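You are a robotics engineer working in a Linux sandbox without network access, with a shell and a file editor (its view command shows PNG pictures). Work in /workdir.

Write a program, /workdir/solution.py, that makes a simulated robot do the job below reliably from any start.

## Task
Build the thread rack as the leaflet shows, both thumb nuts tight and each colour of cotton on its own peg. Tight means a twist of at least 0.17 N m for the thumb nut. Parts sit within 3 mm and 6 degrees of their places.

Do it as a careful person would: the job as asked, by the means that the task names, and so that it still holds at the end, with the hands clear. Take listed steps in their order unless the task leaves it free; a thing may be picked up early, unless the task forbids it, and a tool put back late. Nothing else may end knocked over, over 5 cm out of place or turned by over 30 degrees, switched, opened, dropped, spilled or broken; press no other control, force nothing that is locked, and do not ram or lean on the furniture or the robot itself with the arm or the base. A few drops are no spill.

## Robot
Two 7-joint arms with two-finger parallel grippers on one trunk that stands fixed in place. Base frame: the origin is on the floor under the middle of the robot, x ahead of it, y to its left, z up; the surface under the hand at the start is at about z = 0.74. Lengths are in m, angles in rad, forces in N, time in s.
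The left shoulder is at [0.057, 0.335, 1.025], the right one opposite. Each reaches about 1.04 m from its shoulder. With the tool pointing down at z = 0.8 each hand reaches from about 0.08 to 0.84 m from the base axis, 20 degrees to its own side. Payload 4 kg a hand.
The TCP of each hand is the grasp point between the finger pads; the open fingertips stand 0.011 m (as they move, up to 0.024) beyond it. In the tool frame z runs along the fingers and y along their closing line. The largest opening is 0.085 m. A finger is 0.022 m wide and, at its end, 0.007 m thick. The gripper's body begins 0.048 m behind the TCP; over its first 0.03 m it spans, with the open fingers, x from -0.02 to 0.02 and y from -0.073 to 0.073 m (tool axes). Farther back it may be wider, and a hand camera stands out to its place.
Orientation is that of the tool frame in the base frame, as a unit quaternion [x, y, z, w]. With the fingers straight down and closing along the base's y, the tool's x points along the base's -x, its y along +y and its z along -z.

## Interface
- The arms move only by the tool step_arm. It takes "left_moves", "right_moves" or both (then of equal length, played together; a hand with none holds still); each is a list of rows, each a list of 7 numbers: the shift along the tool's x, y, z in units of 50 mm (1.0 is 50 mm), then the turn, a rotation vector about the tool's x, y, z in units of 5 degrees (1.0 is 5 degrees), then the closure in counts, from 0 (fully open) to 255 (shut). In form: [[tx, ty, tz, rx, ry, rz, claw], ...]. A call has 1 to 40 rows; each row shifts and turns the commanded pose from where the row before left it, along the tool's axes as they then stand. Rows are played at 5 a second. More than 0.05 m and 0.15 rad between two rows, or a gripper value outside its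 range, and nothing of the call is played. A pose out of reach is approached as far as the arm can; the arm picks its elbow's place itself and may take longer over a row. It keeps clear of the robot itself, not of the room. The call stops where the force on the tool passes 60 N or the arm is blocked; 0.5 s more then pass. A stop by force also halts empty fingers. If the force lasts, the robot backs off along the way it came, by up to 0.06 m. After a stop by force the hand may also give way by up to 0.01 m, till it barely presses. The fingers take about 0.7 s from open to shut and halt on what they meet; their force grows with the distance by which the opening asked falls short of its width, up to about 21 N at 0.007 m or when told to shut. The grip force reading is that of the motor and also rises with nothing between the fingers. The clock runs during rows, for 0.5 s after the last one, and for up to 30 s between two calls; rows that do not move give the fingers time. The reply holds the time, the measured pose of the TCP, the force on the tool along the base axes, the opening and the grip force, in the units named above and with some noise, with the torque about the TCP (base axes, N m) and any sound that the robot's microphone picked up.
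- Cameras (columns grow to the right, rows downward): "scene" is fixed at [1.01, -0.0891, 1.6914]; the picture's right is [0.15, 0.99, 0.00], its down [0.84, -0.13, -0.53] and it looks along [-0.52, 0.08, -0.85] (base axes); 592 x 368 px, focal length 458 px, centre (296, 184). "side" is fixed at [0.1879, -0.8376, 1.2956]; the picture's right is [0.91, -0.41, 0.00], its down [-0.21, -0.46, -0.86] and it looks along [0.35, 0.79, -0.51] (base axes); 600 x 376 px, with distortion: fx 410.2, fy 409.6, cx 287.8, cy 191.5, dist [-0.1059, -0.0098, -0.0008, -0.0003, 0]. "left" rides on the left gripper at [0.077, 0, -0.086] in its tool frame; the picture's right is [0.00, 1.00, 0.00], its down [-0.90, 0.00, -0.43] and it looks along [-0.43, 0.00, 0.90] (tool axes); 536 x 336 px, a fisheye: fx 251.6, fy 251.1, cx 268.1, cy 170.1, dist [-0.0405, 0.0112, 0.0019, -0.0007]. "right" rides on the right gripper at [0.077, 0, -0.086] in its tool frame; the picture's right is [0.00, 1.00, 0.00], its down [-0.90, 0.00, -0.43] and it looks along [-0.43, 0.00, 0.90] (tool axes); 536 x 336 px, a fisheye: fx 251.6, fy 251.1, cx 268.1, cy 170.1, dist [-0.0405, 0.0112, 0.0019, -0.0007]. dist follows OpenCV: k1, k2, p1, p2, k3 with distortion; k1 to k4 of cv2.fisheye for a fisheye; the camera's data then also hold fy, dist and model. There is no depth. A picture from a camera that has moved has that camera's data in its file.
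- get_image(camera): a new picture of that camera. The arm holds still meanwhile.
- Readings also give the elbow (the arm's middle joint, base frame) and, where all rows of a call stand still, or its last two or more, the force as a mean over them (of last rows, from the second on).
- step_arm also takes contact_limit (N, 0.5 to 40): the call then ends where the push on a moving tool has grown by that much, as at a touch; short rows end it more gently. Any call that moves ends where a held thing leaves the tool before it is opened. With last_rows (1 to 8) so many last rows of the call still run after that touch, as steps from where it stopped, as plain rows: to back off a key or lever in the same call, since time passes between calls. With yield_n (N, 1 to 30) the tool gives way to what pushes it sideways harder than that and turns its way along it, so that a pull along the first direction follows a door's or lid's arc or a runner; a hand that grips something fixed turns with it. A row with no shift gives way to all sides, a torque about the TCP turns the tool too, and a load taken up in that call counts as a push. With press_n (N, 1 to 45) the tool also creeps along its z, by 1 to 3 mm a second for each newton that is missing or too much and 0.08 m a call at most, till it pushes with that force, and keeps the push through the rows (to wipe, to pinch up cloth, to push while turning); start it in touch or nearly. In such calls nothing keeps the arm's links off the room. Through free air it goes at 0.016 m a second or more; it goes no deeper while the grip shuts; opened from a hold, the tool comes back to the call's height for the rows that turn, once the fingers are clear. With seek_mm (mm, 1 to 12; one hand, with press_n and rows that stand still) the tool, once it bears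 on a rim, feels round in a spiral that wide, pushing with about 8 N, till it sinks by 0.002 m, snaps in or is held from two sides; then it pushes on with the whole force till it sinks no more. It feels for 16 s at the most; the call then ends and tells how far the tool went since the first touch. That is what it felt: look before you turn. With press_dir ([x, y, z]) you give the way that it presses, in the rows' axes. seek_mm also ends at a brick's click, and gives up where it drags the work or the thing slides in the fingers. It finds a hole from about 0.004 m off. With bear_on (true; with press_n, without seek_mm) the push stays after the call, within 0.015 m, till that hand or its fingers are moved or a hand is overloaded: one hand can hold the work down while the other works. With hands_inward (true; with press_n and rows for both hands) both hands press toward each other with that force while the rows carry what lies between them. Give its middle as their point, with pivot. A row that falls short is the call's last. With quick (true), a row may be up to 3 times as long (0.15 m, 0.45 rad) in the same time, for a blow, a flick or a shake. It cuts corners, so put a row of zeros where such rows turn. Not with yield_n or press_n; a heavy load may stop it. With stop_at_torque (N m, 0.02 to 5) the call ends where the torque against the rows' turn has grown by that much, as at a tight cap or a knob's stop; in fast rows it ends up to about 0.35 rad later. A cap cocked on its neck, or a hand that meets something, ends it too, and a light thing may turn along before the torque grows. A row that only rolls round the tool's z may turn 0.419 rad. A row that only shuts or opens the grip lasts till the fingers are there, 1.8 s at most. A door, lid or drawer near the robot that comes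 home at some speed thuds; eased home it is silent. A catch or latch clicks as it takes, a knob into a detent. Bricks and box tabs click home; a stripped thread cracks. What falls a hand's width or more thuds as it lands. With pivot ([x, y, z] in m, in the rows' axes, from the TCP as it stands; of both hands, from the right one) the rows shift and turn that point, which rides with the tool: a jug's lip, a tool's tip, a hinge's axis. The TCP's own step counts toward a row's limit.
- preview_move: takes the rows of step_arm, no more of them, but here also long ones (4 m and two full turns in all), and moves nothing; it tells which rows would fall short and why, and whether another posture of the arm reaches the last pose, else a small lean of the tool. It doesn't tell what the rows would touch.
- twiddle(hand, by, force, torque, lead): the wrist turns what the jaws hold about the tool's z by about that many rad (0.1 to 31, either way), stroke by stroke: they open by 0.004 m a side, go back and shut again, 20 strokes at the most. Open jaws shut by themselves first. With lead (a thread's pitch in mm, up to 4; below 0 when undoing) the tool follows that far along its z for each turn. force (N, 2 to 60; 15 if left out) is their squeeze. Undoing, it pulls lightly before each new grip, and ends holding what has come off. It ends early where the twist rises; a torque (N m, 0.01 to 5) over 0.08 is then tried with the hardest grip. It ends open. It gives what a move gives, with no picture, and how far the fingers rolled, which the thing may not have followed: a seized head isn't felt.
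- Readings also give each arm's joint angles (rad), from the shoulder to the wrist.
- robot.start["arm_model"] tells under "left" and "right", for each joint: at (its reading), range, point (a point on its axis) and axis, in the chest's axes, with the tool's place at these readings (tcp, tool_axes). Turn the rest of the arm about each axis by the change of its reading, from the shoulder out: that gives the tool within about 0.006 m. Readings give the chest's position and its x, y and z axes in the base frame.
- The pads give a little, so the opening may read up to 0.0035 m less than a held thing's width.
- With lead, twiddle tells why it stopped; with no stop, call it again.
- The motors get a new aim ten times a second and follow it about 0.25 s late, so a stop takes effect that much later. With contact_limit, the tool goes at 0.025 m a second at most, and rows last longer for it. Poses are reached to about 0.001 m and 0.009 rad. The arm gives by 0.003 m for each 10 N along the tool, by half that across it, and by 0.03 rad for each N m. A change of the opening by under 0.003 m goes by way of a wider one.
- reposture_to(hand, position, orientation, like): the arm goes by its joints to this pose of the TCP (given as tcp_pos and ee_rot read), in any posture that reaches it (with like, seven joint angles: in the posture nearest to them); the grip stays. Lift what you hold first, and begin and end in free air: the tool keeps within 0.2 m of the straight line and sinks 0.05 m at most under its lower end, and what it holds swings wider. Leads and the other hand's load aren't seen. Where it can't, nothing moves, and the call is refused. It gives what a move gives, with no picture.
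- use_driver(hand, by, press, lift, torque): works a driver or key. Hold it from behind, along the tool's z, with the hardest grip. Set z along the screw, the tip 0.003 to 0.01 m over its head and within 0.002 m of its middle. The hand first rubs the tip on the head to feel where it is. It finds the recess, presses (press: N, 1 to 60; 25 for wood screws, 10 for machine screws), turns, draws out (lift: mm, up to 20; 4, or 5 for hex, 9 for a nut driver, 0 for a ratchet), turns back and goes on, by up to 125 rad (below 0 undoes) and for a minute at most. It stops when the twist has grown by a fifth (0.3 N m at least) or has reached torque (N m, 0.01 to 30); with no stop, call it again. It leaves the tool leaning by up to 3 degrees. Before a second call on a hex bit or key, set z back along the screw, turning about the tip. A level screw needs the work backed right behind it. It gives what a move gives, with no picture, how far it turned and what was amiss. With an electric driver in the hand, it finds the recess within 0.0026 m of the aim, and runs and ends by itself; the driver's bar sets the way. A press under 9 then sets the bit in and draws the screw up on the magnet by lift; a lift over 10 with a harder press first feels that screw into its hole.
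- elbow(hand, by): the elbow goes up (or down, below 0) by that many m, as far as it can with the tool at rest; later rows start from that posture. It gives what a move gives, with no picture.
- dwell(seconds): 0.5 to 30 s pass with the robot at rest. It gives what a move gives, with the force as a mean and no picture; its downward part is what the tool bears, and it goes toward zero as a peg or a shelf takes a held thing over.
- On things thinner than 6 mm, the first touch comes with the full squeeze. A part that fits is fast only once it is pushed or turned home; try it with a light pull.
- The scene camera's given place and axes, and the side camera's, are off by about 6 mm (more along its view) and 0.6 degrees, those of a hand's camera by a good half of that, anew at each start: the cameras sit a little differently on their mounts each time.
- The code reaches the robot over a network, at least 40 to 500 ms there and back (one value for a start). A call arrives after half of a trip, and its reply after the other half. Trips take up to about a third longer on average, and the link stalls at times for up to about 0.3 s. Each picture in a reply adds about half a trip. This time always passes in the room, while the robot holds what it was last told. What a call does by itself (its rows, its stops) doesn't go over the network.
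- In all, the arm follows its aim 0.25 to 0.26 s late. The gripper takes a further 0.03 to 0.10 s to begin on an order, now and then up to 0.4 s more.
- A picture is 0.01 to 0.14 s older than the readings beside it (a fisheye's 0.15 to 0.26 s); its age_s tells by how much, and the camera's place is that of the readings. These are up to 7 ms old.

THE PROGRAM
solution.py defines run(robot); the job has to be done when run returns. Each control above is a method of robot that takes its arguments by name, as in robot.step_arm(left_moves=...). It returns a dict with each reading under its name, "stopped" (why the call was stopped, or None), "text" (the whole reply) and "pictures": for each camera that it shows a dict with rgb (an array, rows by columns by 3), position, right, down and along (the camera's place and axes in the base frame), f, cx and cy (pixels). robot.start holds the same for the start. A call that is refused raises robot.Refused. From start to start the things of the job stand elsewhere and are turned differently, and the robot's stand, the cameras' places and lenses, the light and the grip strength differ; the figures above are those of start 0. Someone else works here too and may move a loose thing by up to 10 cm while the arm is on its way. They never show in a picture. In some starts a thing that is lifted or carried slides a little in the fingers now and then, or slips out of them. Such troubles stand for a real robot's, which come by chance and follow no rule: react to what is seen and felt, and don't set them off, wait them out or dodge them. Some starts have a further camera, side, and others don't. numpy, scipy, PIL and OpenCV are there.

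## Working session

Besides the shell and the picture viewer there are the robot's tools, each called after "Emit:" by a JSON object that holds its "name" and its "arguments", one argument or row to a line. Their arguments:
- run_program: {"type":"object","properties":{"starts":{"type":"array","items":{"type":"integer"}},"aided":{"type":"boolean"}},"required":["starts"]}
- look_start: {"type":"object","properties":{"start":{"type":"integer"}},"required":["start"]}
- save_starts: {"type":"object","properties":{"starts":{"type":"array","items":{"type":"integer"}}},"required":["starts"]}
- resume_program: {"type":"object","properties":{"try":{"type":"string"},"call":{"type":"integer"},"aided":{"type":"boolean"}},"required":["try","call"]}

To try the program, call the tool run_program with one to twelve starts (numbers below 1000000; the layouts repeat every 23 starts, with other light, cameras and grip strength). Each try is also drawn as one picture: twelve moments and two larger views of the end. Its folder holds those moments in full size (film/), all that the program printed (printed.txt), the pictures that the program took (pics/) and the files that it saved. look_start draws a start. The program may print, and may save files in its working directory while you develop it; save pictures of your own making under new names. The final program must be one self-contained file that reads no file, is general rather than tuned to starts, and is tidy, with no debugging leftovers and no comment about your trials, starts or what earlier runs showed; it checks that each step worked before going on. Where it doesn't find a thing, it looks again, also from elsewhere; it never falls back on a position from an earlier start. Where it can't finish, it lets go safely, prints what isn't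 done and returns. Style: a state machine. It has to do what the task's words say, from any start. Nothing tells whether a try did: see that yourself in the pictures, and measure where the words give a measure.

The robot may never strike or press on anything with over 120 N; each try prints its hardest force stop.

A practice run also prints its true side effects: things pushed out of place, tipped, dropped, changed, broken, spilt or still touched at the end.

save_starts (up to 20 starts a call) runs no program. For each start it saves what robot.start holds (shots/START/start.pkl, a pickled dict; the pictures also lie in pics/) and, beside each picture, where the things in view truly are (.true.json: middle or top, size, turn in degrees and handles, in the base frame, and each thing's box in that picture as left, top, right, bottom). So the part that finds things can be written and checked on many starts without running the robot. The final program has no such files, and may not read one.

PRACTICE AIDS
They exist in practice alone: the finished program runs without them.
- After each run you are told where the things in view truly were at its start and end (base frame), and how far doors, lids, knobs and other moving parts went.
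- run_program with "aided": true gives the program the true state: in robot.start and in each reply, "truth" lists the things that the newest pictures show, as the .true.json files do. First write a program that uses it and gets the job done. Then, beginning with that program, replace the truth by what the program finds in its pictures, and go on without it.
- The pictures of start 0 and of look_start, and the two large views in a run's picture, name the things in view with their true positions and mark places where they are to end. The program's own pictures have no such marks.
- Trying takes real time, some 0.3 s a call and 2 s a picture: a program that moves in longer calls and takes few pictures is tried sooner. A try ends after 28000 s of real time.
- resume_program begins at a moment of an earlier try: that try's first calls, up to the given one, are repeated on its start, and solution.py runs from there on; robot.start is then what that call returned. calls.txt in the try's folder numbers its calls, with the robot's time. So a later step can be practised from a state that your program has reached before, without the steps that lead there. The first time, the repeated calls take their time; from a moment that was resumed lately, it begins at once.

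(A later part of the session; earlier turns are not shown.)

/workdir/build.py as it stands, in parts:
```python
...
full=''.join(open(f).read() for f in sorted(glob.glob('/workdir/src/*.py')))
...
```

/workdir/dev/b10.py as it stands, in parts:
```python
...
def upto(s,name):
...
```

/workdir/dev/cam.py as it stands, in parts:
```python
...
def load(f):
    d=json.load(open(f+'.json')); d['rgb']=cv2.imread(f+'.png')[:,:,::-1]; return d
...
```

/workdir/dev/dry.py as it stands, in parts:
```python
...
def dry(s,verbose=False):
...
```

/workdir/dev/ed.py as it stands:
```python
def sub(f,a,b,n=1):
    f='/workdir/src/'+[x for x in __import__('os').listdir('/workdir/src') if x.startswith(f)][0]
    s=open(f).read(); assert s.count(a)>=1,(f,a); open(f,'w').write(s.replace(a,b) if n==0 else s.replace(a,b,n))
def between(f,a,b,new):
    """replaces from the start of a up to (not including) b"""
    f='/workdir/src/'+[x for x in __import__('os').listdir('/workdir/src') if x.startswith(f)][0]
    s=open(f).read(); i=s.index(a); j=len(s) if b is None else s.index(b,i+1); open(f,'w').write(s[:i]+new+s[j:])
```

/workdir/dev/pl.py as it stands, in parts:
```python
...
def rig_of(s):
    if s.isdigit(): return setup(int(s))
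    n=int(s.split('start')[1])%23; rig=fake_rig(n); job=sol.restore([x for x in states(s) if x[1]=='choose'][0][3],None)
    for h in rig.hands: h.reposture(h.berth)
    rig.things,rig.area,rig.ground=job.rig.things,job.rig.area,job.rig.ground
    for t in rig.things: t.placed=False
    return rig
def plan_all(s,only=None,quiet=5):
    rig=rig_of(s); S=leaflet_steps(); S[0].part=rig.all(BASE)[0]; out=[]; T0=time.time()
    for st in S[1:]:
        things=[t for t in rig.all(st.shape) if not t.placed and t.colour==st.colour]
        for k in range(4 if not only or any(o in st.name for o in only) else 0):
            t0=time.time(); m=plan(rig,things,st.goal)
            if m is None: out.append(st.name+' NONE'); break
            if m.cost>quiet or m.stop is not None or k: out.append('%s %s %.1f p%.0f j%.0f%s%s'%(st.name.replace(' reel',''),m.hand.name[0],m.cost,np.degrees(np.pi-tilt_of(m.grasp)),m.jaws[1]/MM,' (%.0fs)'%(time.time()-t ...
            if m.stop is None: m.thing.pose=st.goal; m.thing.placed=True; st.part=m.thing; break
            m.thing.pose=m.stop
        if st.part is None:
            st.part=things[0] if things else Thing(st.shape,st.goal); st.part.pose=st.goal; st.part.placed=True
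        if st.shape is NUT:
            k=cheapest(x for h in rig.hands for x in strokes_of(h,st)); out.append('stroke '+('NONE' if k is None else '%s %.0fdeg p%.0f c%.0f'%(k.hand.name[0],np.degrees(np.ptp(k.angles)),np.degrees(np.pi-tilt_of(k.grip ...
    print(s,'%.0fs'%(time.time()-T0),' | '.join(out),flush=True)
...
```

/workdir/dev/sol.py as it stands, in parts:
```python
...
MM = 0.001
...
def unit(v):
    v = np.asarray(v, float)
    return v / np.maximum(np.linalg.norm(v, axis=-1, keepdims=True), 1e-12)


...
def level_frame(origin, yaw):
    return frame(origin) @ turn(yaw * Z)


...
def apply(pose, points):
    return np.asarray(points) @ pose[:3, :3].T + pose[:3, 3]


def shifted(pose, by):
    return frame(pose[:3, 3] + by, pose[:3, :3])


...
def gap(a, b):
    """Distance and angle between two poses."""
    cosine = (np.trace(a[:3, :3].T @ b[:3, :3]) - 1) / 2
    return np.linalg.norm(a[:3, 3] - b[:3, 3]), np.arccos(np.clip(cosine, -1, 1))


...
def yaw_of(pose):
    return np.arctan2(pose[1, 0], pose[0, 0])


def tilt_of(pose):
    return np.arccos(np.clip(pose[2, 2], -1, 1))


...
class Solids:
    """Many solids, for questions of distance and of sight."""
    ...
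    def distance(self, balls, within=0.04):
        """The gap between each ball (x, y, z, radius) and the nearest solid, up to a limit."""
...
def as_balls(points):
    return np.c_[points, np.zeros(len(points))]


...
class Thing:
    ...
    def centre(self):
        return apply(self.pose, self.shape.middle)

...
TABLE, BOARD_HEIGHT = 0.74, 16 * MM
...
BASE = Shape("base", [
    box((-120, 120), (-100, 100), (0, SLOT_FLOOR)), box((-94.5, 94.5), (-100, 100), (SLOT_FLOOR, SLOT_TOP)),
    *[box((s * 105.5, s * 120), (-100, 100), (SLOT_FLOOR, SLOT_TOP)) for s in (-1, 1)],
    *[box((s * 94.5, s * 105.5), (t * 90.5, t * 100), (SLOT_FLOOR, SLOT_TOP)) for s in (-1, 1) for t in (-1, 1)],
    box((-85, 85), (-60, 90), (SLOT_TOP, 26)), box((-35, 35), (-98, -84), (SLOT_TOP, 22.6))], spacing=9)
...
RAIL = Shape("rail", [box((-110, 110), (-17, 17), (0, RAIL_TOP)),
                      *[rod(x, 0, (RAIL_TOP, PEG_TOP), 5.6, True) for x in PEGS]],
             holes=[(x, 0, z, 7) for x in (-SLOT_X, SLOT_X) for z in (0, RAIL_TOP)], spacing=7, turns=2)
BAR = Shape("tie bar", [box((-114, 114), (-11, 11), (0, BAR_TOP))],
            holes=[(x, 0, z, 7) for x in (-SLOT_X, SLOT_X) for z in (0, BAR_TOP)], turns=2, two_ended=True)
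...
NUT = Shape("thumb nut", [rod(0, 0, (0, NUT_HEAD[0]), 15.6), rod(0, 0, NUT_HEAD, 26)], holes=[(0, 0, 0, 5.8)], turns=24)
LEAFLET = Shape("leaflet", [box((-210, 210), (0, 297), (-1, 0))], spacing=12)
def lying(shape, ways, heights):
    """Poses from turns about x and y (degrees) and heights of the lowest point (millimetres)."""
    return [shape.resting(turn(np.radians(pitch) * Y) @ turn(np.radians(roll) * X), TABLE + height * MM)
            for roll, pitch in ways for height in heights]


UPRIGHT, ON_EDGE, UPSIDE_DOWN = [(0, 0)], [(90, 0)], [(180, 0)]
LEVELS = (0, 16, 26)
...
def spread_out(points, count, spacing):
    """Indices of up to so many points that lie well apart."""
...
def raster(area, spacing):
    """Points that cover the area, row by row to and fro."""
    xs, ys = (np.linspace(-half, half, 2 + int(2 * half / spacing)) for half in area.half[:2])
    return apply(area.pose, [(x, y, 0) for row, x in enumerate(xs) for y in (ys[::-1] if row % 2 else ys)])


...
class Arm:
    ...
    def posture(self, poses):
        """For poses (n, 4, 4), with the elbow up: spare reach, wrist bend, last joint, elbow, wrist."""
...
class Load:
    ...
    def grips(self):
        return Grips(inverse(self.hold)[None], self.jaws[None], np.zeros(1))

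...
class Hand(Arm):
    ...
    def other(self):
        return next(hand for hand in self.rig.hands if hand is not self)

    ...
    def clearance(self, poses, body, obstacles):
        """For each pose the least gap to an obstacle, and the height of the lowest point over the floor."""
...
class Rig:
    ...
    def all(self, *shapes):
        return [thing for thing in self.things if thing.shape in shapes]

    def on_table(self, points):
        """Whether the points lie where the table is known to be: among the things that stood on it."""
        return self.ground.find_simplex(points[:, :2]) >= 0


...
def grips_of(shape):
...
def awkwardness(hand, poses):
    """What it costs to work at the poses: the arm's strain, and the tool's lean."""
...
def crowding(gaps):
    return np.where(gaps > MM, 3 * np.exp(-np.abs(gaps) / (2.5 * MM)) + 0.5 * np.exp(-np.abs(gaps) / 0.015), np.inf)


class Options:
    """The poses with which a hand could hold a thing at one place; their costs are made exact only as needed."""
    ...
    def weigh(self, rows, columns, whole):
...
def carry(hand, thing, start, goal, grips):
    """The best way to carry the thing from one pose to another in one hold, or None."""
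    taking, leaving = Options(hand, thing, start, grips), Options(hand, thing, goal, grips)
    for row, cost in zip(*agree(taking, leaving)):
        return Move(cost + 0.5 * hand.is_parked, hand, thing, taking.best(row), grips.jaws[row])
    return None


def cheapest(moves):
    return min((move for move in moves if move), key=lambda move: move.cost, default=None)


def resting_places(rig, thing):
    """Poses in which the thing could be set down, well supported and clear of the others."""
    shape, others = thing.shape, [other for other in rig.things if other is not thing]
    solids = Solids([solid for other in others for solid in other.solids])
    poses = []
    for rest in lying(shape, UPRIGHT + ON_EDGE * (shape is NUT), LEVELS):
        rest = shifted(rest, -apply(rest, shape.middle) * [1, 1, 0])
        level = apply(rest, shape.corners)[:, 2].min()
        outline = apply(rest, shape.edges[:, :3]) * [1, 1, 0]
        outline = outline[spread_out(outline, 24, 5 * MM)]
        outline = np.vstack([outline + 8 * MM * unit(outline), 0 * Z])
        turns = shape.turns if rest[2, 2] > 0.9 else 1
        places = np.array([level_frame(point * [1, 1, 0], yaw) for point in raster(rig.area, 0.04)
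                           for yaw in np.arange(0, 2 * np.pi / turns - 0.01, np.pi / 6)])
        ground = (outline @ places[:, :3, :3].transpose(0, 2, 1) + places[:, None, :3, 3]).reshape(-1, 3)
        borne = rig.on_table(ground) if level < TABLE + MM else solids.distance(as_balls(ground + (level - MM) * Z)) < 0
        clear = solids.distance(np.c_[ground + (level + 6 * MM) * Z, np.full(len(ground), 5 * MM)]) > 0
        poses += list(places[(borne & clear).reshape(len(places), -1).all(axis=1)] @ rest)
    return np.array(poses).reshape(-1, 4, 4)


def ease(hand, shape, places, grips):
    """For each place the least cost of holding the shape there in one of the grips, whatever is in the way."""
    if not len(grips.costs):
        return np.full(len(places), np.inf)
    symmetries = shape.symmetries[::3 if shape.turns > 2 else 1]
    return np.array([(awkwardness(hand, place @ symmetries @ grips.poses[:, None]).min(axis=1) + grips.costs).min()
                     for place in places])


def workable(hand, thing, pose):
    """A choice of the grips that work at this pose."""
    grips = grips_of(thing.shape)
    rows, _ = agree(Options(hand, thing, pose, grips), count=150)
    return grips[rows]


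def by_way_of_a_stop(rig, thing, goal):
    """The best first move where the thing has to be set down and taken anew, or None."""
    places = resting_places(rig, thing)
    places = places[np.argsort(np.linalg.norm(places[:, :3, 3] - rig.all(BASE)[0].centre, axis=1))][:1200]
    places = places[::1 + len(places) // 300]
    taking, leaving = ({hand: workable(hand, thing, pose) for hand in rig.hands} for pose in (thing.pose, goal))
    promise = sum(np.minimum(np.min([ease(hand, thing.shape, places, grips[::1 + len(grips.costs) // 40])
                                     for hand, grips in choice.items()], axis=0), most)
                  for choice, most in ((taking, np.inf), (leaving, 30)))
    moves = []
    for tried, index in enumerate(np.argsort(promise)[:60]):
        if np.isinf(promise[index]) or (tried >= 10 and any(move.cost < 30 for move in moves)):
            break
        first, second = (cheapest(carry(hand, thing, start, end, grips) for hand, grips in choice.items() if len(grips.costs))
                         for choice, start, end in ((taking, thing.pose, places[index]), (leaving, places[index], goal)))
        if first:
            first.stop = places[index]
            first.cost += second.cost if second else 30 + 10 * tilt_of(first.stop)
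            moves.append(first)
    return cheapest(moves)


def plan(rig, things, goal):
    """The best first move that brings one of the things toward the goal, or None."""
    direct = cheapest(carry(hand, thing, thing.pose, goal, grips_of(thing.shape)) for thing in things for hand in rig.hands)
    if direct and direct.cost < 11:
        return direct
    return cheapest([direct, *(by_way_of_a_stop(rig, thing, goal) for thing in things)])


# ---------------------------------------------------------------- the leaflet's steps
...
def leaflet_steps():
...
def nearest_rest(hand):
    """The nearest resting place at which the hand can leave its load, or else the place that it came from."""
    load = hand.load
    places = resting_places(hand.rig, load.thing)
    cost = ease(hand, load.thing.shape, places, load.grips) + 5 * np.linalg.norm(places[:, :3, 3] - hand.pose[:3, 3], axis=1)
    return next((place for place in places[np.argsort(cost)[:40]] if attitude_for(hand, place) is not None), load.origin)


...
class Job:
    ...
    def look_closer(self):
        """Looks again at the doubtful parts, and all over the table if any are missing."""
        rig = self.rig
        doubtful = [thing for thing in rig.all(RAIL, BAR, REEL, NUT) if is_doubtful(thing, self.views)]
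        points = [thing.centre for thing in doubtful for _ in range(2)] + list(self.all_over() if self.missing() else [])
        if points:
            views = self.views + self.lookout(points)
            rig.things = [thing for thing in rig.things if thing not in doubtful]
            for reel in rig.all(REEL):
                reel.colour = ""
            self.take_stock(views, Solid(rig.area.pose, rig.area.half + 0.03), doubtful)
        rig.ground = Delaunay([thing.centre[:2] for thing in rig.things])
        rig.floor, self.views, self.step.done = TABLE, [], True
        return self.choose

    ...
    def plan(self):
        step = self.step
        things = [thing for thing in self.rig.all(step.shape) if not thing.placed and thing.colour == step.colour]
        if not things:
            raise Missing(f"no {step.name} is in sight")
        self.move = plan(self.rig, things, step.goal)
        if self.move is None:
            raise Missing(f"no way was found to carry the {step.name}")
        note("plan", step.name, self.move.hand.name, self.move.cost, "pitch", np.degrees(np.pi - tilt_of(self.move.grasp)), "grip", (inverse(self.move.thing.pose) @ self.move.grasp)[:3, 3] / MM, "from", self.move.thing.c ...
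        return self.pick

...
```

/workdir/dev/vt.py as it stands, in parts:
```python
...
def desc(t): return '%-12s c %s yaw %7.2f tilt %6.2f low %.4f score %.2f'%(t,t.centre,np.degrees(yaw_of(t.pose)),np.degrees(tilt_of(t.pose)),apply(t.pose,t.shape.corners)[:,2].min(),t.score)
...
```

```bash
cd /workdir/dev && cat > c4.py <<'EOF'
from b10 import *
def stops(s,name,n=14):
    rig,st,things=upto(s,name)
    for thing in things:
        goal=st.goal; t0=time.time()
        places = resting_places(rig, thing); print(desc(thing),len(places),time.time()-t0)
        places = places[np.argsort(np.linalg.norm(places[:, :3, 3] - rig.all(BASE)[0].centre, axis=1))][:1200]
        places = places[::1 + len(places) // 300]
        taking, leaving = ({hand: workable(hand, thing, pose) for hand in rig.hands} for pose in (thing.pose, goal))
        print([len(g.costs) for c in (taking,leaving) for g in c.values()],time.time()-t0)
        promise = sum(np.minimum(np.min([ease(hand, thing.shape, places, grips[::1 + len(grips.costs) // 40]) for hand, grips in choice.items()], axis=0), most) for choice, most in ((taking, np.inf), (leaving, 30)))
        print(np.isfinite(promise).sum(),time.time()-t0)
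        for index in np.argsort(promise)[:n]:
            first, second = (cheapest(carry(hand, thing, start, end, grips) for hand, grips in choice.items() if len(grips.costs)) for choice, start, end in ((taking, thing.pose, places[index]), (leaving, places[index], goal)))
            print('  ',places[index][:3,3].round(3),int(np.degrees(yaw_of(places[index]))),int(np.degrees(tilt_of(places[index]))),promise[index].round(1),[m and (m.hand.name,round(m.cost,1)) for m in (first,second)])
        print(time.time()-t0)
if __name__=='__main__':
  for a in sys.argv[1:]: stops(*a.split(':'))
EOF
timeout 500 python3 c4.py "018_start16:top rail" "018_start5:right thumb nut" | cut -c1-200 | head -50
```

```text
rail         c [ 0.9236 -0.1208  0.775 ] yaw  -51.27 tilt   0.00 low 0.7560 score 0.82 25 0.4858717918395996
[10, 0, 150, 4] 0.8746321201324463
5 0.9168949127197266
   [ 0.871 -0.13   0.756] 0 0 32.7 [('left', np.float64(8.7)), None]
   [ 0.898 -0.102  0.756] 0 0 32.8 [('left', np.float64(8.8)), None]
   [ 0.925 -0.074  0.756] 0 0 32.9 [('left', np.float64(8.9)), None]
   [ 0.954 -0.102  0.756] 149 0 33.7 [('left', np.float64(9.0)), None]
   [ 0.981 -0.074  0.756] 149 0 33.8 [('left', np.float64(9.8)), None]
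   [ 0.925 -0.074  0.756] 59 0 inf [None, None]
   [ 0.898 -0.102  0.756] 29 0 inf [None, None]
   [ 0.869 -0.074  0.756] 29 0 inf [None, None]
   [ 0.898 -0.102  0.756] 59 0 inf [None, None]
   [ 0.954 -0.102  0.756] 0 0 inf [None, None]
   [ 0.954 -0.102  0.756] 119 0 inf [None, None]
   [ 0.954 -0.102  0.756] 59 0 inf [None, None]
   [ 0.954 -0.102  0.756] 90 0 inf [None, None]
   [ 0.926 -0.13   0.756] 0 0 inf [None, None]
1.3617897033691406
thumb nut    c [0.5709 0.4727 0.7487] yaw -180.00 tilt 180.00 low 0.7400 score 0.67 1171 0.6970059871673584
[80, 5, 150, 150] 3.0300333499908447
141 3.9354617595672607
   [0.688 0.342 0.753] 119 90 5.7 [None, ('left', np.float64(5.6))]
   [0.69  0.296 0.753] 59 90 5.7 [None, ('left', np.float64(8.9))]
   [0.716 0.316 0.753] 119 90 5.8 [None, ('left', np.float64(5.7))]
   [0.641 0.125 0.779] 90 90 5.8 [None, None]
   [0.697 0.132 0.779] 59 90 6.0 [None, None]
   [0.743 0.345 0.753] 119 90 6.1 [None, None]
   [0.678 0.108 0.779] 0 90 6.3 [None, None]
   [0.616 0.092 0.779] 119 90 6.3 [None, None]
   [0.642 0.121 0.779] 119 90 6.3 [None, None]
   [0.663 0.365 0.753] 149 90 6.3 [None, ('left', np.float64(5.5))]
   [0.457 0.152 0.769] 0 90 6.3 [None, ('left', np.float64(5.6))]
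   [0.631 0.403 0.753] 59 90 6.3 [None, ('left', np.float64(5.5))]
   [0.691 0.339 0.753] 149 90 6.3 [None, ('left', np.float64(5.6))]
   [0.669 0.149 0.779] 119 90 6.3 [None, None]
8.862106800079346
```

```bash
cd /workdir/dev && cat > e5.py <<'EOF'
from ed import *
between('60','def ease(','def workable','''def ease(hand, thing, places, grips):
    """For each place about the least cost of holding the thing there in one of the grips."""
    result = np.full(len(places), np.inf)
    if not len(grips.costs):
        return result
    shape, obstacles, body = thing.shape, hand.obstacles(thing), hand.body(np.median(grips.jaws[:, 1]))
    holds = shape.symmetries[::3 if shape.turns > 2 else 1] @ grips.poses[:, None]
    for index, place in enumerate(places):
        poses = place @ holds
        lowest = np.min(poses[..., 2, :3] @ body[:, :3].T - body[:, 3], axis=-1) + poses[..., 2, 3]
        rows, columns = np.nonzero(lowest > apply(place, shape.corners)[:, 2].min() + MM)
        poses = poses[rows, columns]
        cost = awkwardness(hand, poses) + grips.costs[rows]
        best = np.argsort(cost)[:min(6, np.isfinite(cost).sum())]
        if len(best):
            result[index] = np.min(cost[best] + crowding(hand.clearance(poses[best], body, obstacles)[0]))
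    return result


''')
sub('60','ease(hand, thing.shape, places, grips[::1 + len(grips.costs) // 40])','ease(hand, thing, places, grips[::1 + len(grips.costs) // 50])')
sub('70','ease(hand, load.thing.shape, places, load.grips)','ease(hand, load.thing, places, load.grips)')
between('60','def plan(',None,'''def plan(rig, things, goals):
    """The best first move toward the first goal, or None; the things that are left must serve the later goals."""
    moves = [[cheapest(carry(hand, thing, thing.pose, goal, grips_of(thing.shape)) for hand in rig.hands) for thing in things]
             for goal in goals[:len(things)]]
    costs = np.array([[move.cost if move else 50 for move in row] for row in moves])
    costs[1:] = np.minimum(costs[1:], 15)
    direct = moves[0][linear_sum_assignment(costs)[1][0]]
    if direct and direct.cost < 11:
        return direct
    return cheapest([direct, *(by_way_of_a_stop(rig, thing, goals[0]) for thing in things)])
''')
sub('80','''        self.move = plan(self.rig, things, step.goal)
''','''        alike = [other for other in self.rack.steps if (other.shape, other.colour) == (step.shape, step.colour)]
        self.move = plan(self.rig, things, [other.goal for other in alike if not other.part])
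''')
sub('80','''        rig.ground = Delaunay([thing.centre[:2] for thing in rig.things])
''','''        rig.ground = Delaunay(np.vstack([apply(thing.pose, thing.shape.middle + 0.9 * (thing.shape.corners - thing.shape.middle))
                                         for thing in rig.things if thing.shape is not LEAFLET])[:, :2])
''')
EOF
python3 e5.py && cd .. && python3 build.py --nosol && cd dev && python3 - <<'EOF'
s=open('pl.py').read()
s=s.replace("m=plan(rig,things,st.goal)","m=plan(rig,things,[o.goal for o in S if (o.shape,o.colour)==(st.shape,st.colour) and not o.part])")
s=s.replace("    for t in rig.things: t.placed=False\n","""    import os,pickle
    if os.path.exists('/workdir/dev/cache/th_%d.pkl'%n): rig.things=[Thing(SHAPES[a],b,colour=c) for a,b,c in pickle.load(open('/workdir/dev/cache/th_%d.pkl'%n,'rb'))]
    rig.ground=Delaunay(np.vstack([apply(thing.pose, thing.shape.middle + 0.9 * (thing.shape.corners - thing.shape.middle)) for thing in rig.things if thing.shape is not LEAFLET])[:, :2])
    for t in rig.things: t.placed=False
""")
open('pl.py','w').write(s)
EOF
(timeout 560 python3 pl.py 018_start{16,5,4,2,9} 017_start{0,1,3} > /tmp/a.txt 2>&1 & timeout 560 python3 pl.py 018_start{10,11,13,14,15,20,22} 017_start7 8 19 > /tmp/b.txt 2>&1; wait); cat /tmp/a.txt /tmp/b.txt | cut -c1-700 | head -40
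```

```text
018_start16 29s left side r 10.3 p75 j34 | right side r 11.2 p85 j35 (3s) via[0.59 0.04 0.74] t0 | right side r 2.1 p45 j24 | middle rail l 7.0 p45 j43 | top rail l 38.7 p45 j43 via[ 0.87 -0.13  0.76] t0 | top rail r 35.5 p30 j43 via[ 0.87 -0.13  0.76] t0 | top rail r 35.5 p30 j43 via[ 0.87 -0.13  0.76] t0 | top rail r 35.5 p30 j43 via[ 0.87 -0.13  0.76] t0 | stroke l 255deg p0 c5 | right thumb nut l 5.2 p45 j35 | stroke l 60deg p30 c15
018_start5 24s bottom rail r 5.4 p45 j43 | middle rail l 6.2 p45 j43 | tie bar l 5.3 p15 j31 | stroke l 285deg p0 c5 | right thumb nut NONE | stroke l 75deg p30 c13
018_start4 55s left side l 10.9 p60 j24 | right side r 9.5 p60 j35 (2s) via[0.49 0.14 0.76] t0 | right side r 1.9 p30 j24 | middle rail r 5.8 p45 j43 | top rail r 5.9 p30 j43 | tie bar l 6.3 p30 j31 | left thumb nut l 5.1 p30 j35 (13s) | stroke l 135deg p15 c8 | right thumb nut r 12.0 p13 j35 (19s) via[ 0.52 -0.05  0.75] t90 | right thumb nut r 5.3 p0 j35 (2s) | stroke r 60deg p30 c15
018_start2 18s top rail r 8.0 p30 j24 | stroke l 255deg p0 c5 | right thumb nut l 5.5 p30 j35 | stroke l 75deg p30 c13
018_start9 30s left side l 7.0 p60 j24 | right side r 7.3 p75 j33 (3s) via[0.48 0.01 0.74] t0 | right side r 2.0 p30 j24 | bottom rail r 6.9 p32 j24 | middle rail r 6.1 p45 j43 | top rail r 7.9 p30 j24 | stroke l 255deg p0 c5 | right thumb nut r 5.6 p30 j35 | stroke l 75deg p30 c13
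017_start0 19s stroke r 270deg p0 c5 | stroke l 135deg p30 c9
017_start1 36s left side l 4.9 p60 j24 (6s) via[ 0.56 -0.04  0.74] t0 | left side r 1.9 p15 j24 | right side l 6.6 p60 j24 (3s) via[0.46 0.18 0.76] t0 | right side l 2.3 p0 j24 | bottom rail r 5.5 p45 j43 | stroke l 270deg p0 c5 | stroke l 270deg p0 c5
017_start3 13s stroke r 270deg p0 c5 | stroke r 255deg p0 c5
018_start10 25s bottom rail r 8.1 p3 j24 | stroke r 255deg p0 c5 | stroke r 270deg p0 c5
018_start11 36s left side r 6.9 p60 j33 (4s) via[ 0.77 -0.06  0.74] t0 | left side r 2.4 p15 j24 | right side r 8.0 p60 j33 (3s) via[ 0.77 -0.06  0.74] t0 | right side r 2.8 p30 j24 | bottom rail r 7.7 p30 j24 | stroke r 270deg p0 c5 | right thumb nut NONE | stroke l 255deg p0 c5
018_start13 24s right side r 7.8 p75 j33 (3s) via[ 0.59 -0.17  0.74] t0 | right side r 2.0 p30 j24 | bottom rail r 5.5 p45 j43 (2s) | stroke l 255deg p0 c5 | right thumb nut l 5.3 p30 j35 | stroke r 75deg p30 c13
018_start14 26s bottom rail l 5.6 p45 j43 | middle rail l 6.1 p45 j43 | stroke l 270deg p0 c5 | stroke l 105deg p30 c10
018_start15 22s left side l 5.2 p60 j24 | top rail r 7.8 p30 j24 | stroke l 270deg p0 c5 | right thumb nut l 5.8 p18 j35 | stroke l 75deg p30 c13
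018_start20 24s left side l 6.2 p60 j24 | bottom rail l 5.8 p45 j43 | middle rail l 6.0 p45 j43 | teal l 5.1 p15 j35 | stroke l 270deg p0 c5 | right thumb nut l 5.1 p30 j35 | stroke l 105deg p30 c11
018_start22 31s left side l 5.1 p60 j24 | right side r 10.2 p75 j35 (2s) via[0.46 0.12 0.76] t0 | right side r 1.9 p30 j24 | bottom rail r 5.9 p45 j43 | top rail r 7.9 p44 j24 | tie bar l 5.3 p15 j31 | stroke l 270deg p0 c5 | right thumb nut l 5.2 p45 j35 (4s) | stroke r 45deg p75 c17
017_start7 19s stroke r 255deg p0 c5 | stroke r 255deg p0 c5
8 22s orange r 5.9 p0 j35 (3s) | stroke r 270deg p0 c5 | stroke r 255deg p0 c5
19 28s grey l 6.6 p30 j35 | stroke r 270deg p0 c5 | stroke r 255deg p0 c5
```

```bash
cd /workdir && grep -n "plan right thumb" -A14 runs/018_start5/notes.txt | cut -c1-210 | head -50
```

```text
374: 675.5 c370 p149 == plan right thumb nut cpu 42
375: 675.5 c370 p149 plan right thumb nut left 18.13 pitch 15.00 grip [ -8.3  -4.8 -10.4] from [571.1 472.8 748.7] stop [466.7 395.2 769. ]
376- 675.5 c370 p149 == pick right thumb nut cpu 48
377- 687.0 c372 p150 confirm thumb nut 0.64 91 [-1.1 -0.6  0.   0.   0.  -0. ]
378- 689.8 c373 p150 down None [ 0.2  1.   0.6  0.1  0.1 -0. ] [-0.1  0.7 -0.3]
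379- 690.9 c374 p150 shut 24.80 [0.2 0.5 0. ]
380- 693.2 c376 p151 hold thumb nut firm 0.55 71 [-0.4  0.2  0.1 -0.  -0.  -0. ] loose 0.55 71 [-0.   0.2 -0.4 -0.  -0.  -0. ]
381- 693.2 c376 p151 == stop_over right thumb nut cpu 48
382- 699.7 c378 p152 hold thumb nut firm 0.47 71 [-0.4  0.2  0.1 -0.  -0.  -0. ] loose 0.47 71 [-0.5  0.2  0.1 -0.   0.  -0. ]
383- 703.8 c379 p152 lower stopped in row 16 (left hand): [-0.5 -0.  -1.7  0.  -0.1 -0. ] [0.1 0.2 0.3] [ 3. -1. -1.]
384- 707.0 c382 p153 confirm thumb nut 0.55 89 [-0.2  3.  -0.  -0.  -0.  -0.1]
385: 707.0 c382 p153 == plan right thumb nut cpu 49
386: 707.0 c382 p153 plan right thumb nut left 5.13 pitch 0.00 grip [-13.1  -7.6  19. ] from [474.  393.9 769. ] stop None
387- 707.0 c382 p153 == pick right thumb nut cpu 49
388- 711.0 c384 p154 confirm thumb nut 0.57 54 [ 0.7 -0.3 -0.  -0.  -0.  -0.5]
389- 713.9 c385 p154 down None [-0.6  0.4  1.6  0.2 -0.2 -0.1] [0.1 0.5 0.6]
390- 715.2 c386 p154   homed [ 0.6 -0.8 -1.3 -0.2  0.3 -0.2] [-1.   0.5  0.9]
391- 716.5 c387 p154 shut 24.10 [ 0.2  0.1 -0.4]
392- 718.8 c389 p155 hold thumb nut firm 0.30 32 [ 0.2  0.2  0.  -0.  -0.  -0. ] loose 0.36 32 [-0.7  0.2  1.2 -0.  -0.  -0. ]
393- 718.8 c389 p155 == place right thumb nut cpu 49
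394- 724.1 c391 p156 hold thumb nut firm 0.50 32 [ 0.   0.2  0.  -0.   0.  -0. ] loose 0.52 32 [-0.5  0.2  0.6 -0.   0.  -0. ]
395- 724.1 c391 p156 confirm base 0.46 84 [ 1.  -0.6 -0.   0.   0.   0.2]
396- 724.1 c391 p156   refit right side 0.27 34 [-0.   0.3  0.  -0.   0.2  0. ] off [ 0.9  0.8 -0.6  1.2  0.8 -0.6]
397- 726.4 c393 p157 hold thumb nut firm 0.52 32 [-0.1  0.2  0.  -0.   0.  -0. ] loose 0.53 32 [-0.5  0.2  0.5 -0.   0.  -0. ]
398- 726.4 c393 p157 confirm base 0.55 172 [-0.3  0.5 -0.   0.   0.  -0. ]
399- 726.4 c393 p157   refit right side 0.36 66 [-0.2  0.2  0.  -0.   0.2 -0. ] off [ 0.7  1.  -0.6  1.   1.  -0.6]
400- 731.9 c396 p158 hold thumb nut firm 0.52 32 [-0.1  0.3  0.  -0.   0.   0. ] loose 0.53 32 [-0.4  0.3  0.4 -0.   0.   0. ]
```

```bash
cd /workdir/dev && cat > e6.py <<'EOF'
from ed import *
between('60','def ease(','def workable','''def ease(hand, thing, places, grips):
    """For each place about the least cost of holding the thing there in one of the grips."""
    result = np.full(len(places), np.inf)
    if not len(grips.costs):
        return result
    shape, obstacles, body = thing.shape, hand.obstacles(thing), hand.body(np.median(grips.jaws[:, 1]))
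    holds, is_tip = shape.symmetries[::2 if shape.turns > 2 else 1] @ grips.poses[:, None], body[:, 2] > -0.02
    for index, place in enumerate(places):
        poses = place @ holds
        floor = np.where(is_tip, apply(place, shape.corners)[:, 2].min(), TABLE)
        spare = np.min(poses[..., 2, :3] @ body[:, :3].T - body[:, 3] - floor, axis=-1) + poses[..., 2, 3]
        rows, columns = np.nonzero(spare > MM)
        poses = poses[rows, columns]
        cost = awkwardness(hand, poses) + grips.costs[rows]
        best = np.argsort(cost)[:min(12, np.isfinite(cost).sum()):2]
        if len(best):
            result[index] = np.min(cost[best] + crowding(hand.clearance(poses[best], body, obstacles)[0]))
    return result


''')
EOF
python3 e6.py && cd .. && python3 build.py --nosol && cd dev && sed -i 's/ease(hand, thing.shape, places, grips\[::1 + len(grips.costs) \/\/ 40\])/ease(hand, thing, places, grips[::1 + len(grips.costs) \/\/ 50])/' c4.py && timeout 500 python3 c4.py "018_start16:top rail" "018_start5:right thumb nut" "018_start11:right thumb nut"| cut -c1-200 | head -60
```

```text
rail         c [ 0.9236 -0.1208  0.775 ] yaw  -51.27 tilt   0.00 low 0.7560 score 0.00 2 0.5791406631469727
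[10, 0, 150, 4] 0.9878976345062256
1 1.0015573501586914
   [ 0.871 -0.13   0.756] 0 0 34.6 [('left', np.float64(8.7)), None]
   [ 0.899 -0.158  0.756] 90 0 inf [None, ('right', np.float64(8.1))]
1.100757360458374
thumb nut    c [0.5709 0.4727 0.7487] yaw -180.00 tilt 180.00 low 0.7400 score 0.00 842 0.6267073154449463
[80, 5, 150, 150] 3.3012497425079346
4 5.637198209762573
   [0.557 0.376 0.769] 0 90 11.8 [('left', np.float64(12.5)), ('left', np.float64(5.6))]
   [0.529 0.402 0.769] 0 90 12.0 [('left', np.float64(12.6)), ('left', np.float64(5.6))]
   [ 0.792 -0.165  0.769] 59 90 12.4 [('left', np.float64(11.7)), ('right', np.float64(7.1))]
   [0.393 0.258 0.769] 29 90 41.1 [('left', np.float64(13.5)), ('right', np.float64(8.5))]
   [ 0.937 -0.182  0.769] 0 90 inf [None, None]
   [ 0.99  -0.124  0.769] 0 90 inf [None, None]
   [0.369 0.267 0.769] 180 90 inf [None, ('right', np.float64(5.6))]
   [0.452 0.37  0.769] -30 90 inf [None, ('left', np.float64(5.8))]
   [ 0.963 -0.161  0.756] 0 0 inf [None, ('right', np.float64(6.1))]
   [ 0.93  -0.195  0.769] 119 90 inf [None, None]
   [ 0.994 -0.125  0.769] -30 90 inf [None, None]
   [ 0.911 -0.21   0.769] 0 90 inf [None, None]
   [0.452 0.355 0.769] -150 90 inf [None, ('left', np.float64(5.8))]
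   [0.448 0.354 0.769] 180 90 inf [None, ('left', np.float64(5.7))]
8.759406089782715
thumb nut    c [0.3501 0.2971 0.7487] yaw -180.00 tilt 180.00 low 0.7400 score 0.00 931 0.7051107883453369
[62, 80, 150, 150] 3.181703567504883
5 5.342212200164795
   [0.456 0.063 0.769] 149 90 11.9 [('right', np.float64(12.3)), ('left', np.float64(5.3))]
   [0.509 0.241 0.769] -30 90 12.5 [('left', np.float64(12.9)), ('left', np.float64(5.4))]
   [0.567 0.188 0.769] -30 90 12.7 [('left', np.float64(13.0)), ('left', np.float64(5.3))]
   [0.452 0.294 0.769] -30 90 13.0 [('left', np.float64(13.2)), ('left', np.float64(5.5))]
   [ 0.593 -0.008  0.779] 90 90 39.5 [None, None]
   [ 0.585 -0.036  0.779] -90 90 inf [None, None]
   [ 0.621 -0.035  0.779] 90 90 inf [None, None]
   [ 0.612 -0.067  0.779] -120 90 inf [None, None]
   [ 0.58  -0.029  0.779] -30 90 inf [None, None]
   [ 0.606 -0.016  0.779] -150 90 inf [None, None]
   [ 0.576 -0.027  0.779] 0 90 inf [None, None]
   [ 0.634 -0.028  0.779] -30 90 inf [None, None]
   [ 0.579 -0.09   0.766] 0 0 inf [None, None]
   [ 0.567 -0.036  0.779] 90 90 inf [None, None]
28.54600238800049
```

```bash
cd /workdir/dev && cat > c5.py <<'EOF'
from b10 import *
rig,st,things=upto('018_start16','bottom rail')
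S=leaflet_steps()
far=max(things,key=lambda t:t.centre[0]); h=rig.hands[0]
print(desc(far),h.shoulder,desc(rig.all(BASE)[0]))
o=Options(h,far,far.pose,grips_of(RAIL)); g=o.grips[np.isfinite(o.awkward).any(1)]
o=Options(h,far,far.pose,g); o.weigh(*np.nonzero(~o.exact),whole=True)
o2=Options(h,far,st.goal,g); o2.weigh(*np.nonzero(~o2.exact),whole=True)
import collections
D=collections.defaultdict(list)
for k in range(len(g.costs)):
    p=g.poses[k]; D[(round(p[0,2],2),round(p[1,2],2),round(p[0,0],1),round(g.jaws[k,0]/MM))].append((o.cost[k].min(),o2.awkward[k].min(),o2.cost[k].min(),round(p[0,3]/MM)))
for k,v in sorted(D.items()):
    v=np.array(v); print([float(x) for x in k],len(v),'start',np.isfinite(v[:,0]).sum(),v[:,0].min().round(1),sorted(set(v[np.isfinite(v[:,0]),3].tolist())),'goal reach',np.isfinite(v[:,1]).sum(),'free',np.isfinite(v[:,2]).sum(),sorted(set(v[np.isfinite(v[:,2]),3].tolist())))
for k in np.flatnonzero(np.isfinite(o.cost.min(1)))[:4]:
    print([np.round(x,2) for x in h.posture(o2.poses[k])[:3]],h.clearance(o2.poses[k],h.body(g.jaws[k,1]),o2.obstacles))
EOF
python3 c5.py | cut -c1-260 | head -40
```

```text
rail         c [ 0.9236 -0.1208  0.775 ] yaw  -51.27 tilt   0.00 low 0.7560 score 0.00 [0.06   0.3301 1.0249] base         c [0.7082 0.1168 0.753 ] yaw  -41.15 tilt   0.00 low 0.7400 score 0.00
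[-0.87, 0.0, -0.5, 34.0] 64 start 2 3.9 [29.0] goal reach 64 free 0 []
[-0.71, 0.0, -0.7, 34.0] 36 start 8 2.0 [63.0, 65.0, 66.0, 68.0] goal reach 36 free 0 []
[0.71, 0.0, -0.7, 34.0] 36 start 0 inf [] goal reach 2 free 0 []
[0.87, 0.0, -0.5, 34.0] 54 start 0 inf [] goal reach 0 free 0 []
[array([-0.21,  0.12]), array([2.51, 0.92]), array([-2.77, -0.09])] (array([-0.0006, -0.0006]), array([0.0441, 0.0441]))
[array([-0.21,  0.12]), array([2.51, 0.92]), array([-2.77, -0.09])] (array([-0.0009, -0.0009]), array([0.0437, 0.0437]))
[array([-0.2 ,  0.13]), array([2.34, 0.52]), array([-2.84, -0.34])] (array([-0.0031, -0.0031]), array([0.0481, 0.0481]))
[array([-0.2 ,  0.13]), array([2.34, 0.52]), array([-2.84, -0.34])] (array([-0.0028, -0.0028]), array([0.0476, 0.0476]))
```

```bash
cd /workdir/dev && cat > e7.py <<'EOF'
from ed import *
between('60','def resting_places(','def ease(','''def resting_places(rig, thing):
    """Poses in which the thing could be set down, well supported and clear of the others; a plank may bridge a gap."""
    shape, others = thing.shape, [other for other in rig.things if other is not thing]
    solids = Solids([solid for other in others for solid in other.solids])
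    poses = []
    for rest in lying(shape, UPRIGHT + ON_EDGE * (shape is NUT), LEVELS):
        rest = shifted(rest, -apply(rest, shape.middle) * [1, 1, 0])
        level = apply(rest, shape.corners)[:, 2].min()
        outline = apply(rest, shape.edges[:, :3]) * [1, 1, 0]
        outline = outline[spread_out(outline, 24, 5 * MM)]
        outline = np.vstack([outline + 8 * MM * unit(outline), 0 * Z])
        turns = shape.turns if rest[2, 2] > 0.9 else 1
        for yaw in yaw_of(rig.area.pose) + np.arange(0, 2 * np.pi / turns - 0.01, np.pi / 6):
            places = np.array([level_frame(point * [1, 1, 0], yaw) for point in raster(rig.area, 0.025)])
            ground = (outline @ places[:, :3, :3].transpose(0, 2, 1) + places[:, None, :3, 3]).reshape(-1, 3)
            borne = rig.on_table(ground) if level < TABLE + MM else solids.distance(as_balls(ground + (level - MM) * Z), MM) < 0
            clear = solids.distance(np.c_[ground + (level + 6 * MM) * Z, np.full(len(ground), 5 * MM)], MM) > 0
            borne, clear = borne.reshape(len(places), -1), clear.reshape(len(places), -1)
            poses += list(places[(borne.mean(axis=1) > (0.8 if shape in (RAIL, BAR) else 0.99)) & clear.all(axis=1)] @ rest)
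    return np.array(poses).reshape(-1, 4, 4)


''')
between('60','def by_way_of_a_stop(','def plan(','''def by_way_of_a_stop(rig, thing, goal):
    """The best first move where the thing has to be set down and taken anew, or None."""
    taking, leaving = ({hand: grips for hand in rig.hands for grips in [workable(hand, thing, pose)] if len(grips.costs)}
                       for pose in (thing.pose, goal))
    if not taking or not leaving:
        return None
    everywhere = resting_places(rig, thing)
    remoteness = np.linalg.norm(everywhere[:, :3, 3] - rig.all(BASE)[0].centre, axis=1)
    everywhere = everywhere[np.argsort(remoteness * np.random.default_rng(0).random(len(everywhere)))]
    moves = []
    for start in range(0, min(len(everywhere), 1200), 300):
        places = everywhere[start:start + 300]
        promise = np.zeros(len(places))
        for choice, most in ((taking, np.inf), (leaving, 30)):
            open_ = np.isfinite(promise)
            promise[open_] += np.minimum(np.min([ease(hand, thing, places[open_], grips[::1 + len(grips.costs) // 50])
                                                 for hand, grips in choice.items()], axis=0), most)
        for place in places[np.argsort(promise)[:min(10, np.isfinite(promise).sum())]]:
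            first, second = (cheapest(carry(hand, thing, start, end, grips) for hand, grips in choice.items())
                             for choice, start, end in ((taking, thing.pose, place), (leaving, place, goal)))
            if first:
                first.stop = place
                first.cost += second.cost if second else 30 + 10 * tilt_of(place)
                moves.append(first)
        if any(move.cost < 30 for move in moves):
            break
    return cheapest(moves)


''')
sub('60','open_','hopeful',0)
sub('60','for start in range(0, min(len(everywhere), 1200), 300):\n        places = everywhere[start:start + 300]','for batch in range(0, min(len(everywhere), 1200), 300):\n        places = everywhere[batch:batch + 300]')
sub('70','''    places = resting_places(hand.rig, load.thing)
''','''    places = resting_places(hand.rig, load.thing)
    places = places[np.argsort(np.linalg.norm(places[:, :3, 3] - hand.pose[:3, 3], axis=1))[:900:3]]
''')
EOF
python3 e7.py && cd .. && python3 build.py --nosol && cd dev && (timeout 560 python3 pl.py 018_start{16,5,4,9} 017_start1 > /tmp/a.txt 2>&1 & timeout 560 python3 pl.py 018_start{11,13,22} 19 8 > /tmp/b.txt 2>&1; wait); cat /tmp/a.txt /tmp/b.txt | cut -c1-700 | head -40
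```

```text
018_start16 28s left side r 10.3 p75 j34 | right side r 11.2 p85 j35 (4s) via[0.46 0.23 0.76] t0 | right side r 2.1 p45 j24 | middle rail l 7.0 p45 j43 | top rail l 11.9 p45 j43 (3s) via[0.79 0.25 0.74] t0 | top rail l 3.4 p15 j43 | stroke l 255deg p0 c5 | right thumb nut l 5.2 p45 j35 | stroke l 60deg p30 c15
018_start5 28s bottom rail r 5.4 p45 j43 | middle rail l 6.2 p45 j43 | tie bar l 5.3 p15 j31 | stroke l 285deg p0 c5 | right thumb nut l 18.6 p15 j35 (8s) via[0.49 0.38 0.77] t90 | right thumb nut l 5.7 p0 j35 | stroke l 75deg p30 c13
018_start4 59s left side l 10.9 p60 j24 | right side r 9.5 p60 j35 (4s) via[0.48 0.11 0.76] t0 | right side r 2.0 p30 j24 | middle rail r 5.8 p45 j43 | top rail r 5.9 p30 j43 | tie bar l 6.3 p30 j31 | left thumb nut l 5.1 p30 j35 (15s) | stroke l 135deg p15 c8 | right thumb nut r 12.1 p13 j35 (17s) via[ 0.56 -0.13  0.75] t90 | right thumb nut r 5.3 p0 j35 (2s) | stroke r 60deg p30 c15
018_start9 34s left side l 7.0 p60 j24 | right side r 7.2 p75 j33 (5s) via[ 0.58 -0.13  0.74] t0 | right side r 2.0 p30 j24 | bottom rail r 6.9 p32 j24 | middle rail r 6.1 p45 j43 | top rail r 7.9 p30 j24 | stroke l 255deg p0 c5 | right thumb nut r 5.6 p30 j35 | stroke l 75deg p30 c13
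017_start1 37s left side l 4.9 p60 j24 (7s) via[ 0.54 -0.03  0.74] t0 | left side r 1.9 p15 j24 | right side l 6.5 p60 j24 (3s) via[ 0.54 -0.03  0.74] t0 | right side l 3.1 p15 j33 | bottom rail r 5.5 p45 j43 | stroke l 270deg p0 c5 | stroke l 270deg p0 c5
018_start11 47s left side r 6.8 p60 j33 (7s) via[ 0.78 -0.06  0.74] t0 | left side r 2.4 p15 j24 | right side r 7.7 p75 j33 (4s) via[0.52 0.27 0.76] t0 | right side l 2.8 p0 j24 | bottom rail r 7.7 p30 j24 (2s) | stroke r 270deg p0 c5 | right thumb nut l 17.8 p15 j35 (8s) via[0.58 0.23 0.77] t90 | right thumb nut l 5.3 p0 j35 | stroke l 255deg p0 c5
018_start13 27s right side r 7.5 p75 j33 (4s) via[0.45 0.15 0.76] t0 | right side r 1.9 p30 j24 | bottom rail r 5.5 p45 j43 (2s) | stroke l 255deg p0 c5 | right thumb nut l 5.3 p30 j35 | stroke r 75deg p30 c13
018_start22 37s left side l 5.1 p60 j24 | right side r 10.3 p75 j35 (4s) via[ 0.8  -0.27  0.76] t0 | right side r 2.0 p30 j24 | bottom rail r 5.9 p45 j43 | top rail r 7.9 p44 j24 | tie bar l 5.3 p15 j31 | stroke l 270deg p0 c5 | right thumb nut l 5.2 p45 j35 (5s) | stroke r 45deg p75 c17
19 27s grey l 6.6 p30 j35 | stroke r 270deg p0 c5 | stroke r 255deg p0 c5
8 22s orange r 5.9 p0 j35 (3s) | stroke r 270deg p0 c5 | stroke r 255deg p0 c5
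```

```bash
cd /workdir/dev && cat dry.py fake.py | head -90; python3 -m pyflakes sol.py 2>&1 | head
```

```text
# dry run of the job with the kinematic stand-in and no vision
from q16 import *
import io,contextlib
def dry(s,verbose=False):
    rig=setup(s); f=rig.robot; job=Job(f); job.rig=rig; job.rack.rig=rig
    job.rack.steps[0].part=rig.all(BASE)[0]; job.rack.steps[0].part.placed=True; job.rack.steps[0].done=True
    pic=f.start['pictures']['left']
    def get_image(camera):
        P=f.P[camera]@MOUNT; f.r['time_s']+=.5
        return {'pictures':{camera:{**pic,'position':P[:3,3],'right':P[:3,0],'down':P[:3,1],'along':P[:3,2]}}}
    f.get_image=get_image; old=f.step_arm
    def step_arm(**kw):
        r=old(**kw); r['stopped']=None; sol.CLOCK[0]=r['time_s']
        for h in rig.hands:
            w=26*MM if job.step and job.step.part and job.step.shape is NUT else job.move.jaws[0] if job.move and job.move.hand is h else 0
            if h.claw>claw_for(w): r[h.name+'_opening']=w-MM
            r[h.name+'_torque']=[0,0,0.3*(h.claw==255)]
        pass
        return r
    f.step_arm=step_arm
    def nofit(thing,*a,**k): thing.score=.6; return thing
    sol.fit=nofit; job.snapshot=lambda st:None
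    job.take_stock=lambda *a,**k:None
    job.rack.steps[-1].failures=0
    b=io.StringIO()
    with contextlib.redirect_stdout(sys.stdout if verbose else b): job.run(job.choose)
    print(s,'t',round(f.r['time_s']),'cpu',round(time.process_time()))
    for l in b.getvalue().splitlines():
        if not re.match(r' *[\d.]+ c\d+ p',l) or ' stroke ' in l or (' plan ' in l and 'stop None' not in l): print('  ',l[:170])
if __name__=='__main__':
    for s in sys.argv[1:]:
        if s!='-v': dry(int(s),'-v' in sys.argv)
from vt import *
import pickle,copy
class Fake:
    """Kinematic stand-in: plays rows exactly."""
    class Refused(Exception): pass
    def __init__(s,n):
        s.start=pickle.load(open(f'/workdir/shots/{n}/start.pkl','rb')); s.r={k:v for k,v in s.start.items() if k not in('pictures',)}
        s.P={h:frame(s.r[h+'_tcp_pos'],Rotation.from_quat(s.r[h+'_ee_rot']).as_matrix()) for h in('left','right')}; s.rig=None; s.path=[]
    def put(s,h):
        s.r=dict(s.r); P=s.P[h]; s.r[h+'_tcp_pos']=P[:3,3].copy(); s.r[h+'_ee_rot']=Rotation.from_matrix(P[:3,:3]).as_quat()
        a=[x for x in s.rig.hands if x.name==h][0]; _,b,r,e,_=a.posture(P[None]); s.r[h+'_elbow']=e[0]; s.r[h+'_joint angles']=[0,0,0,0,0,b[0],a.roll_sign*r[0]]
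        return s.r
    def step_arm(s,**kw):
        for h in ('left','right'):
            for row in kw.get(h+'_moves',[]):
                assert np.linalg.norm(row[:3])<=1 and np.linalg.norm(row[3:6])*np.radians(5)<=0.42,row
                s.P[h]=s.P[h]@frame(np.array(row[:3])*.05)@turn(np.radians(5)*np.array(row[3:6])); s.r['time_s']+=0.2; s.path.append((h,s.P[h]))
                s.r[h+'_opening']=min(.085,.086*(1-row[6]/255))
            if h+'_moves' in kw: s.put(h)
        s.r['time_s']+=0.8; return s.r
    def reposture_to(s,hand,position,orientation,like):
        s.P[hand]=frame(position,Rotation.from_quat(orientation).as_matrix()); return s.put(hand)
    def elbow(s,hand,by): return s.put(hand)
def fake_rig(n):
    f=Fake(n); f.rig=Rig(f); return f.rig
python3.13: No module named pyflakes
```

```bash
cd /workdir/dev && cat > lint.py <<'EOF'
import ast,builtins,symtable,sys,re
src=open(sys.argv[1] if len(sys.argv)>1 else '/workdir/dev/sol.py').read()
top=symtable.symtable(src,'s','exec'); G={s.get_name() for s in top.get_symbols() if s.is_assigned() or s.is_imported() or s.is_namespace()}|set(dir(builtins))
def walk(t):
    for s in t.get_symbols():
        if s.is_global() and s.is_referenced() and s.get_name() not in G: print('UNDEFINED',t.get_name(),s.get_name())
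        if t.get_type()=='function' and s.is_local() and not s.is_referenced() and not s.get_name().startswith(('_','.')) and not any(s.get_name() in [x.get_name() for x in c.get_symbols()] for c in t.get_children()) and s.get_name()!='self': print('unused local',t.get_name(),s.get_name())
    for c in t.get_children(): walk(c)
walk(top)
names=set(re.findall(r'def (\w+)',src))|{s.get_name() for s in top.get_symbols() if s.is_assigned() or s.is_imported()}
for n in sorted(names):
    if len(re.findall(r'\b%s\b'%n,src))<2 and not n.startswith('__'): print('unused',n)
defs=set(re.findall(r'def (\w+)',src))|set(re.findall(r'\.(\w+)\b(?=[\w., \[\]()]* [-+*]?= )',src))|set(re.findall(r'^    (\w+)[:,]? ',src,re.M))|set(re.findall(r', (\w+)(?=[\w, ]* = )',src))
print('attrs?',sorted({a for a in re.findall(r'\b(?:self|hand|rig|step|thing|load|stroke|move|rack)\.(\w+)',src) if a not in defs}))
EOF
python3 lint.py | head -30
python3 - <<'EOF'
s=open('/workdir/dev/fake.py').read()
s=s.replace("s.r['time_s']+=0.8; return s.r","s.r['time_s']+=0.8; s.r['text']=''; return s.r\n    def dwell(s,seconds): return s.r")
open('/workdir/dev/fake.py','w').write(s)
s=open('/workdir/dev/dry.py').read()
s=s.replace("        pass\n","        if 'stop_at_torque' in kw and kw['stop_at_torque']>.2: r['stopped']='torque'\n        if kw.get('contact_limit')==4 and job.step.shape is NUT and job.move.hand.load: r['stopped']='touch'\n")
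open('/workdir/dev/dry.py','w').write(s)
EOF
cd /tmp && mkdir -p dryrun && cd dryrun && rm -f notes.txt && PYTHONPATH=/workdir/dev timeout 500 python3 /workdir/dev/dry.py 7 22 2>&1 | cut -c1-200 | head -50
```

```text
unused local orientations bearings
unused local orientations rolls
unused local __init__ flip
unused local __init__ centre
unused local __init__ radius
unused local box_edges corner
unused local lying shape
unused local lying heights
unused local find_peaks tangent
unused local find_peaks line
unused local hiders_of thing
unused local traces_of reach
unused local traces_of hiders
unused local fit views
unused local fit others
unused local adjust others
unused local layer cosine
unused local layer sine
unused local propose usable
unused local tone thing
unused local tone surface
unused local tone others
unused local name_colours views
unused local name_colours others
unused local name_colours seen
unused local raster ys
unused local find_pins views
unused local slid others
unused local slid down
unused local obstacles without
Traceback (most recent call last):
  File "/workdir/dev/dry.py", line 2, in <module>
    from q16 import *
  File "/workdir/dev/q16.py", line 1, in <module>
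    from fake import *
  File "/workdir/dev/fake.py", line 1, in <module>
    from vt import *
  File "/workdir/dev/vt.py", line 2, in <module>
    from sol import *
  File "/workdir/dev/sol.py", line 12, in <module>
    import cv2
ModuleNotFoundError: No module named 'cv2'
```

```bash
cd /workdir/dev && python3 lint.py | grep -v "unused local" | head; cd /tmp/dryrun && rm -f notes.txt && timeout 500 python3 /workdir/dev/dry.py 7 22 2>&1 | cut -c1-200 | head -50
```

```text
UNDEFINED run RESUME
UNDEFINED run SKIP
UNDEFINED call CAP
UNDEFINED call REAL
unused _run
unused field
unused persistent_id
unused persistent_load
unused re
attrs? []
Traceback (most recent call last):
  File "/workdir/dev/dry.py", line 33, in <module>
    if s!='-v': dry(int(s),'-v' in sys.argv)
                ~~~^^^^^^^^^^^^^^^^^^^^^^^^^
  File "/workdir/dev/dry.py", line 27, in dry
    with contextlib.redirect_stdout(sys.stdout if verbose else b): job.run(job.choose)
                                                                   ~~~~~~~^^^^^^^^^^^^
  File "/workdir/dev/sol.py", line 2183, in run
    state = state()
  File "/workdir/dev/sol.py", line 2381, in pick
    if not take(self.move):
           ~~~~^^^^^^^^^^^
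  File "/workdir/dev/sol.py", line 1874, in take
    hand.look()
    ~~~~~~~~~^^
  File "/workdir/dev/sol.py", line 1263, in look
    self.load.measure(view, self.rig.things)
    ~~~~~~~~~~~~~~~~~^^^^^^^^^^^^^^^^^^^^^^^
  File "/workdir/dev/sol.py", line 1237, in measure
    slid = self.slid(view, others, firm)
  File "/workdir/dev/sol.py", line 1224, in slid
    slides = [(0, 0)] * long
             ~~~~~~~~~^~~~~~
TypeError: can't multiply sequence by non-int of type 'numpy.bool'
```

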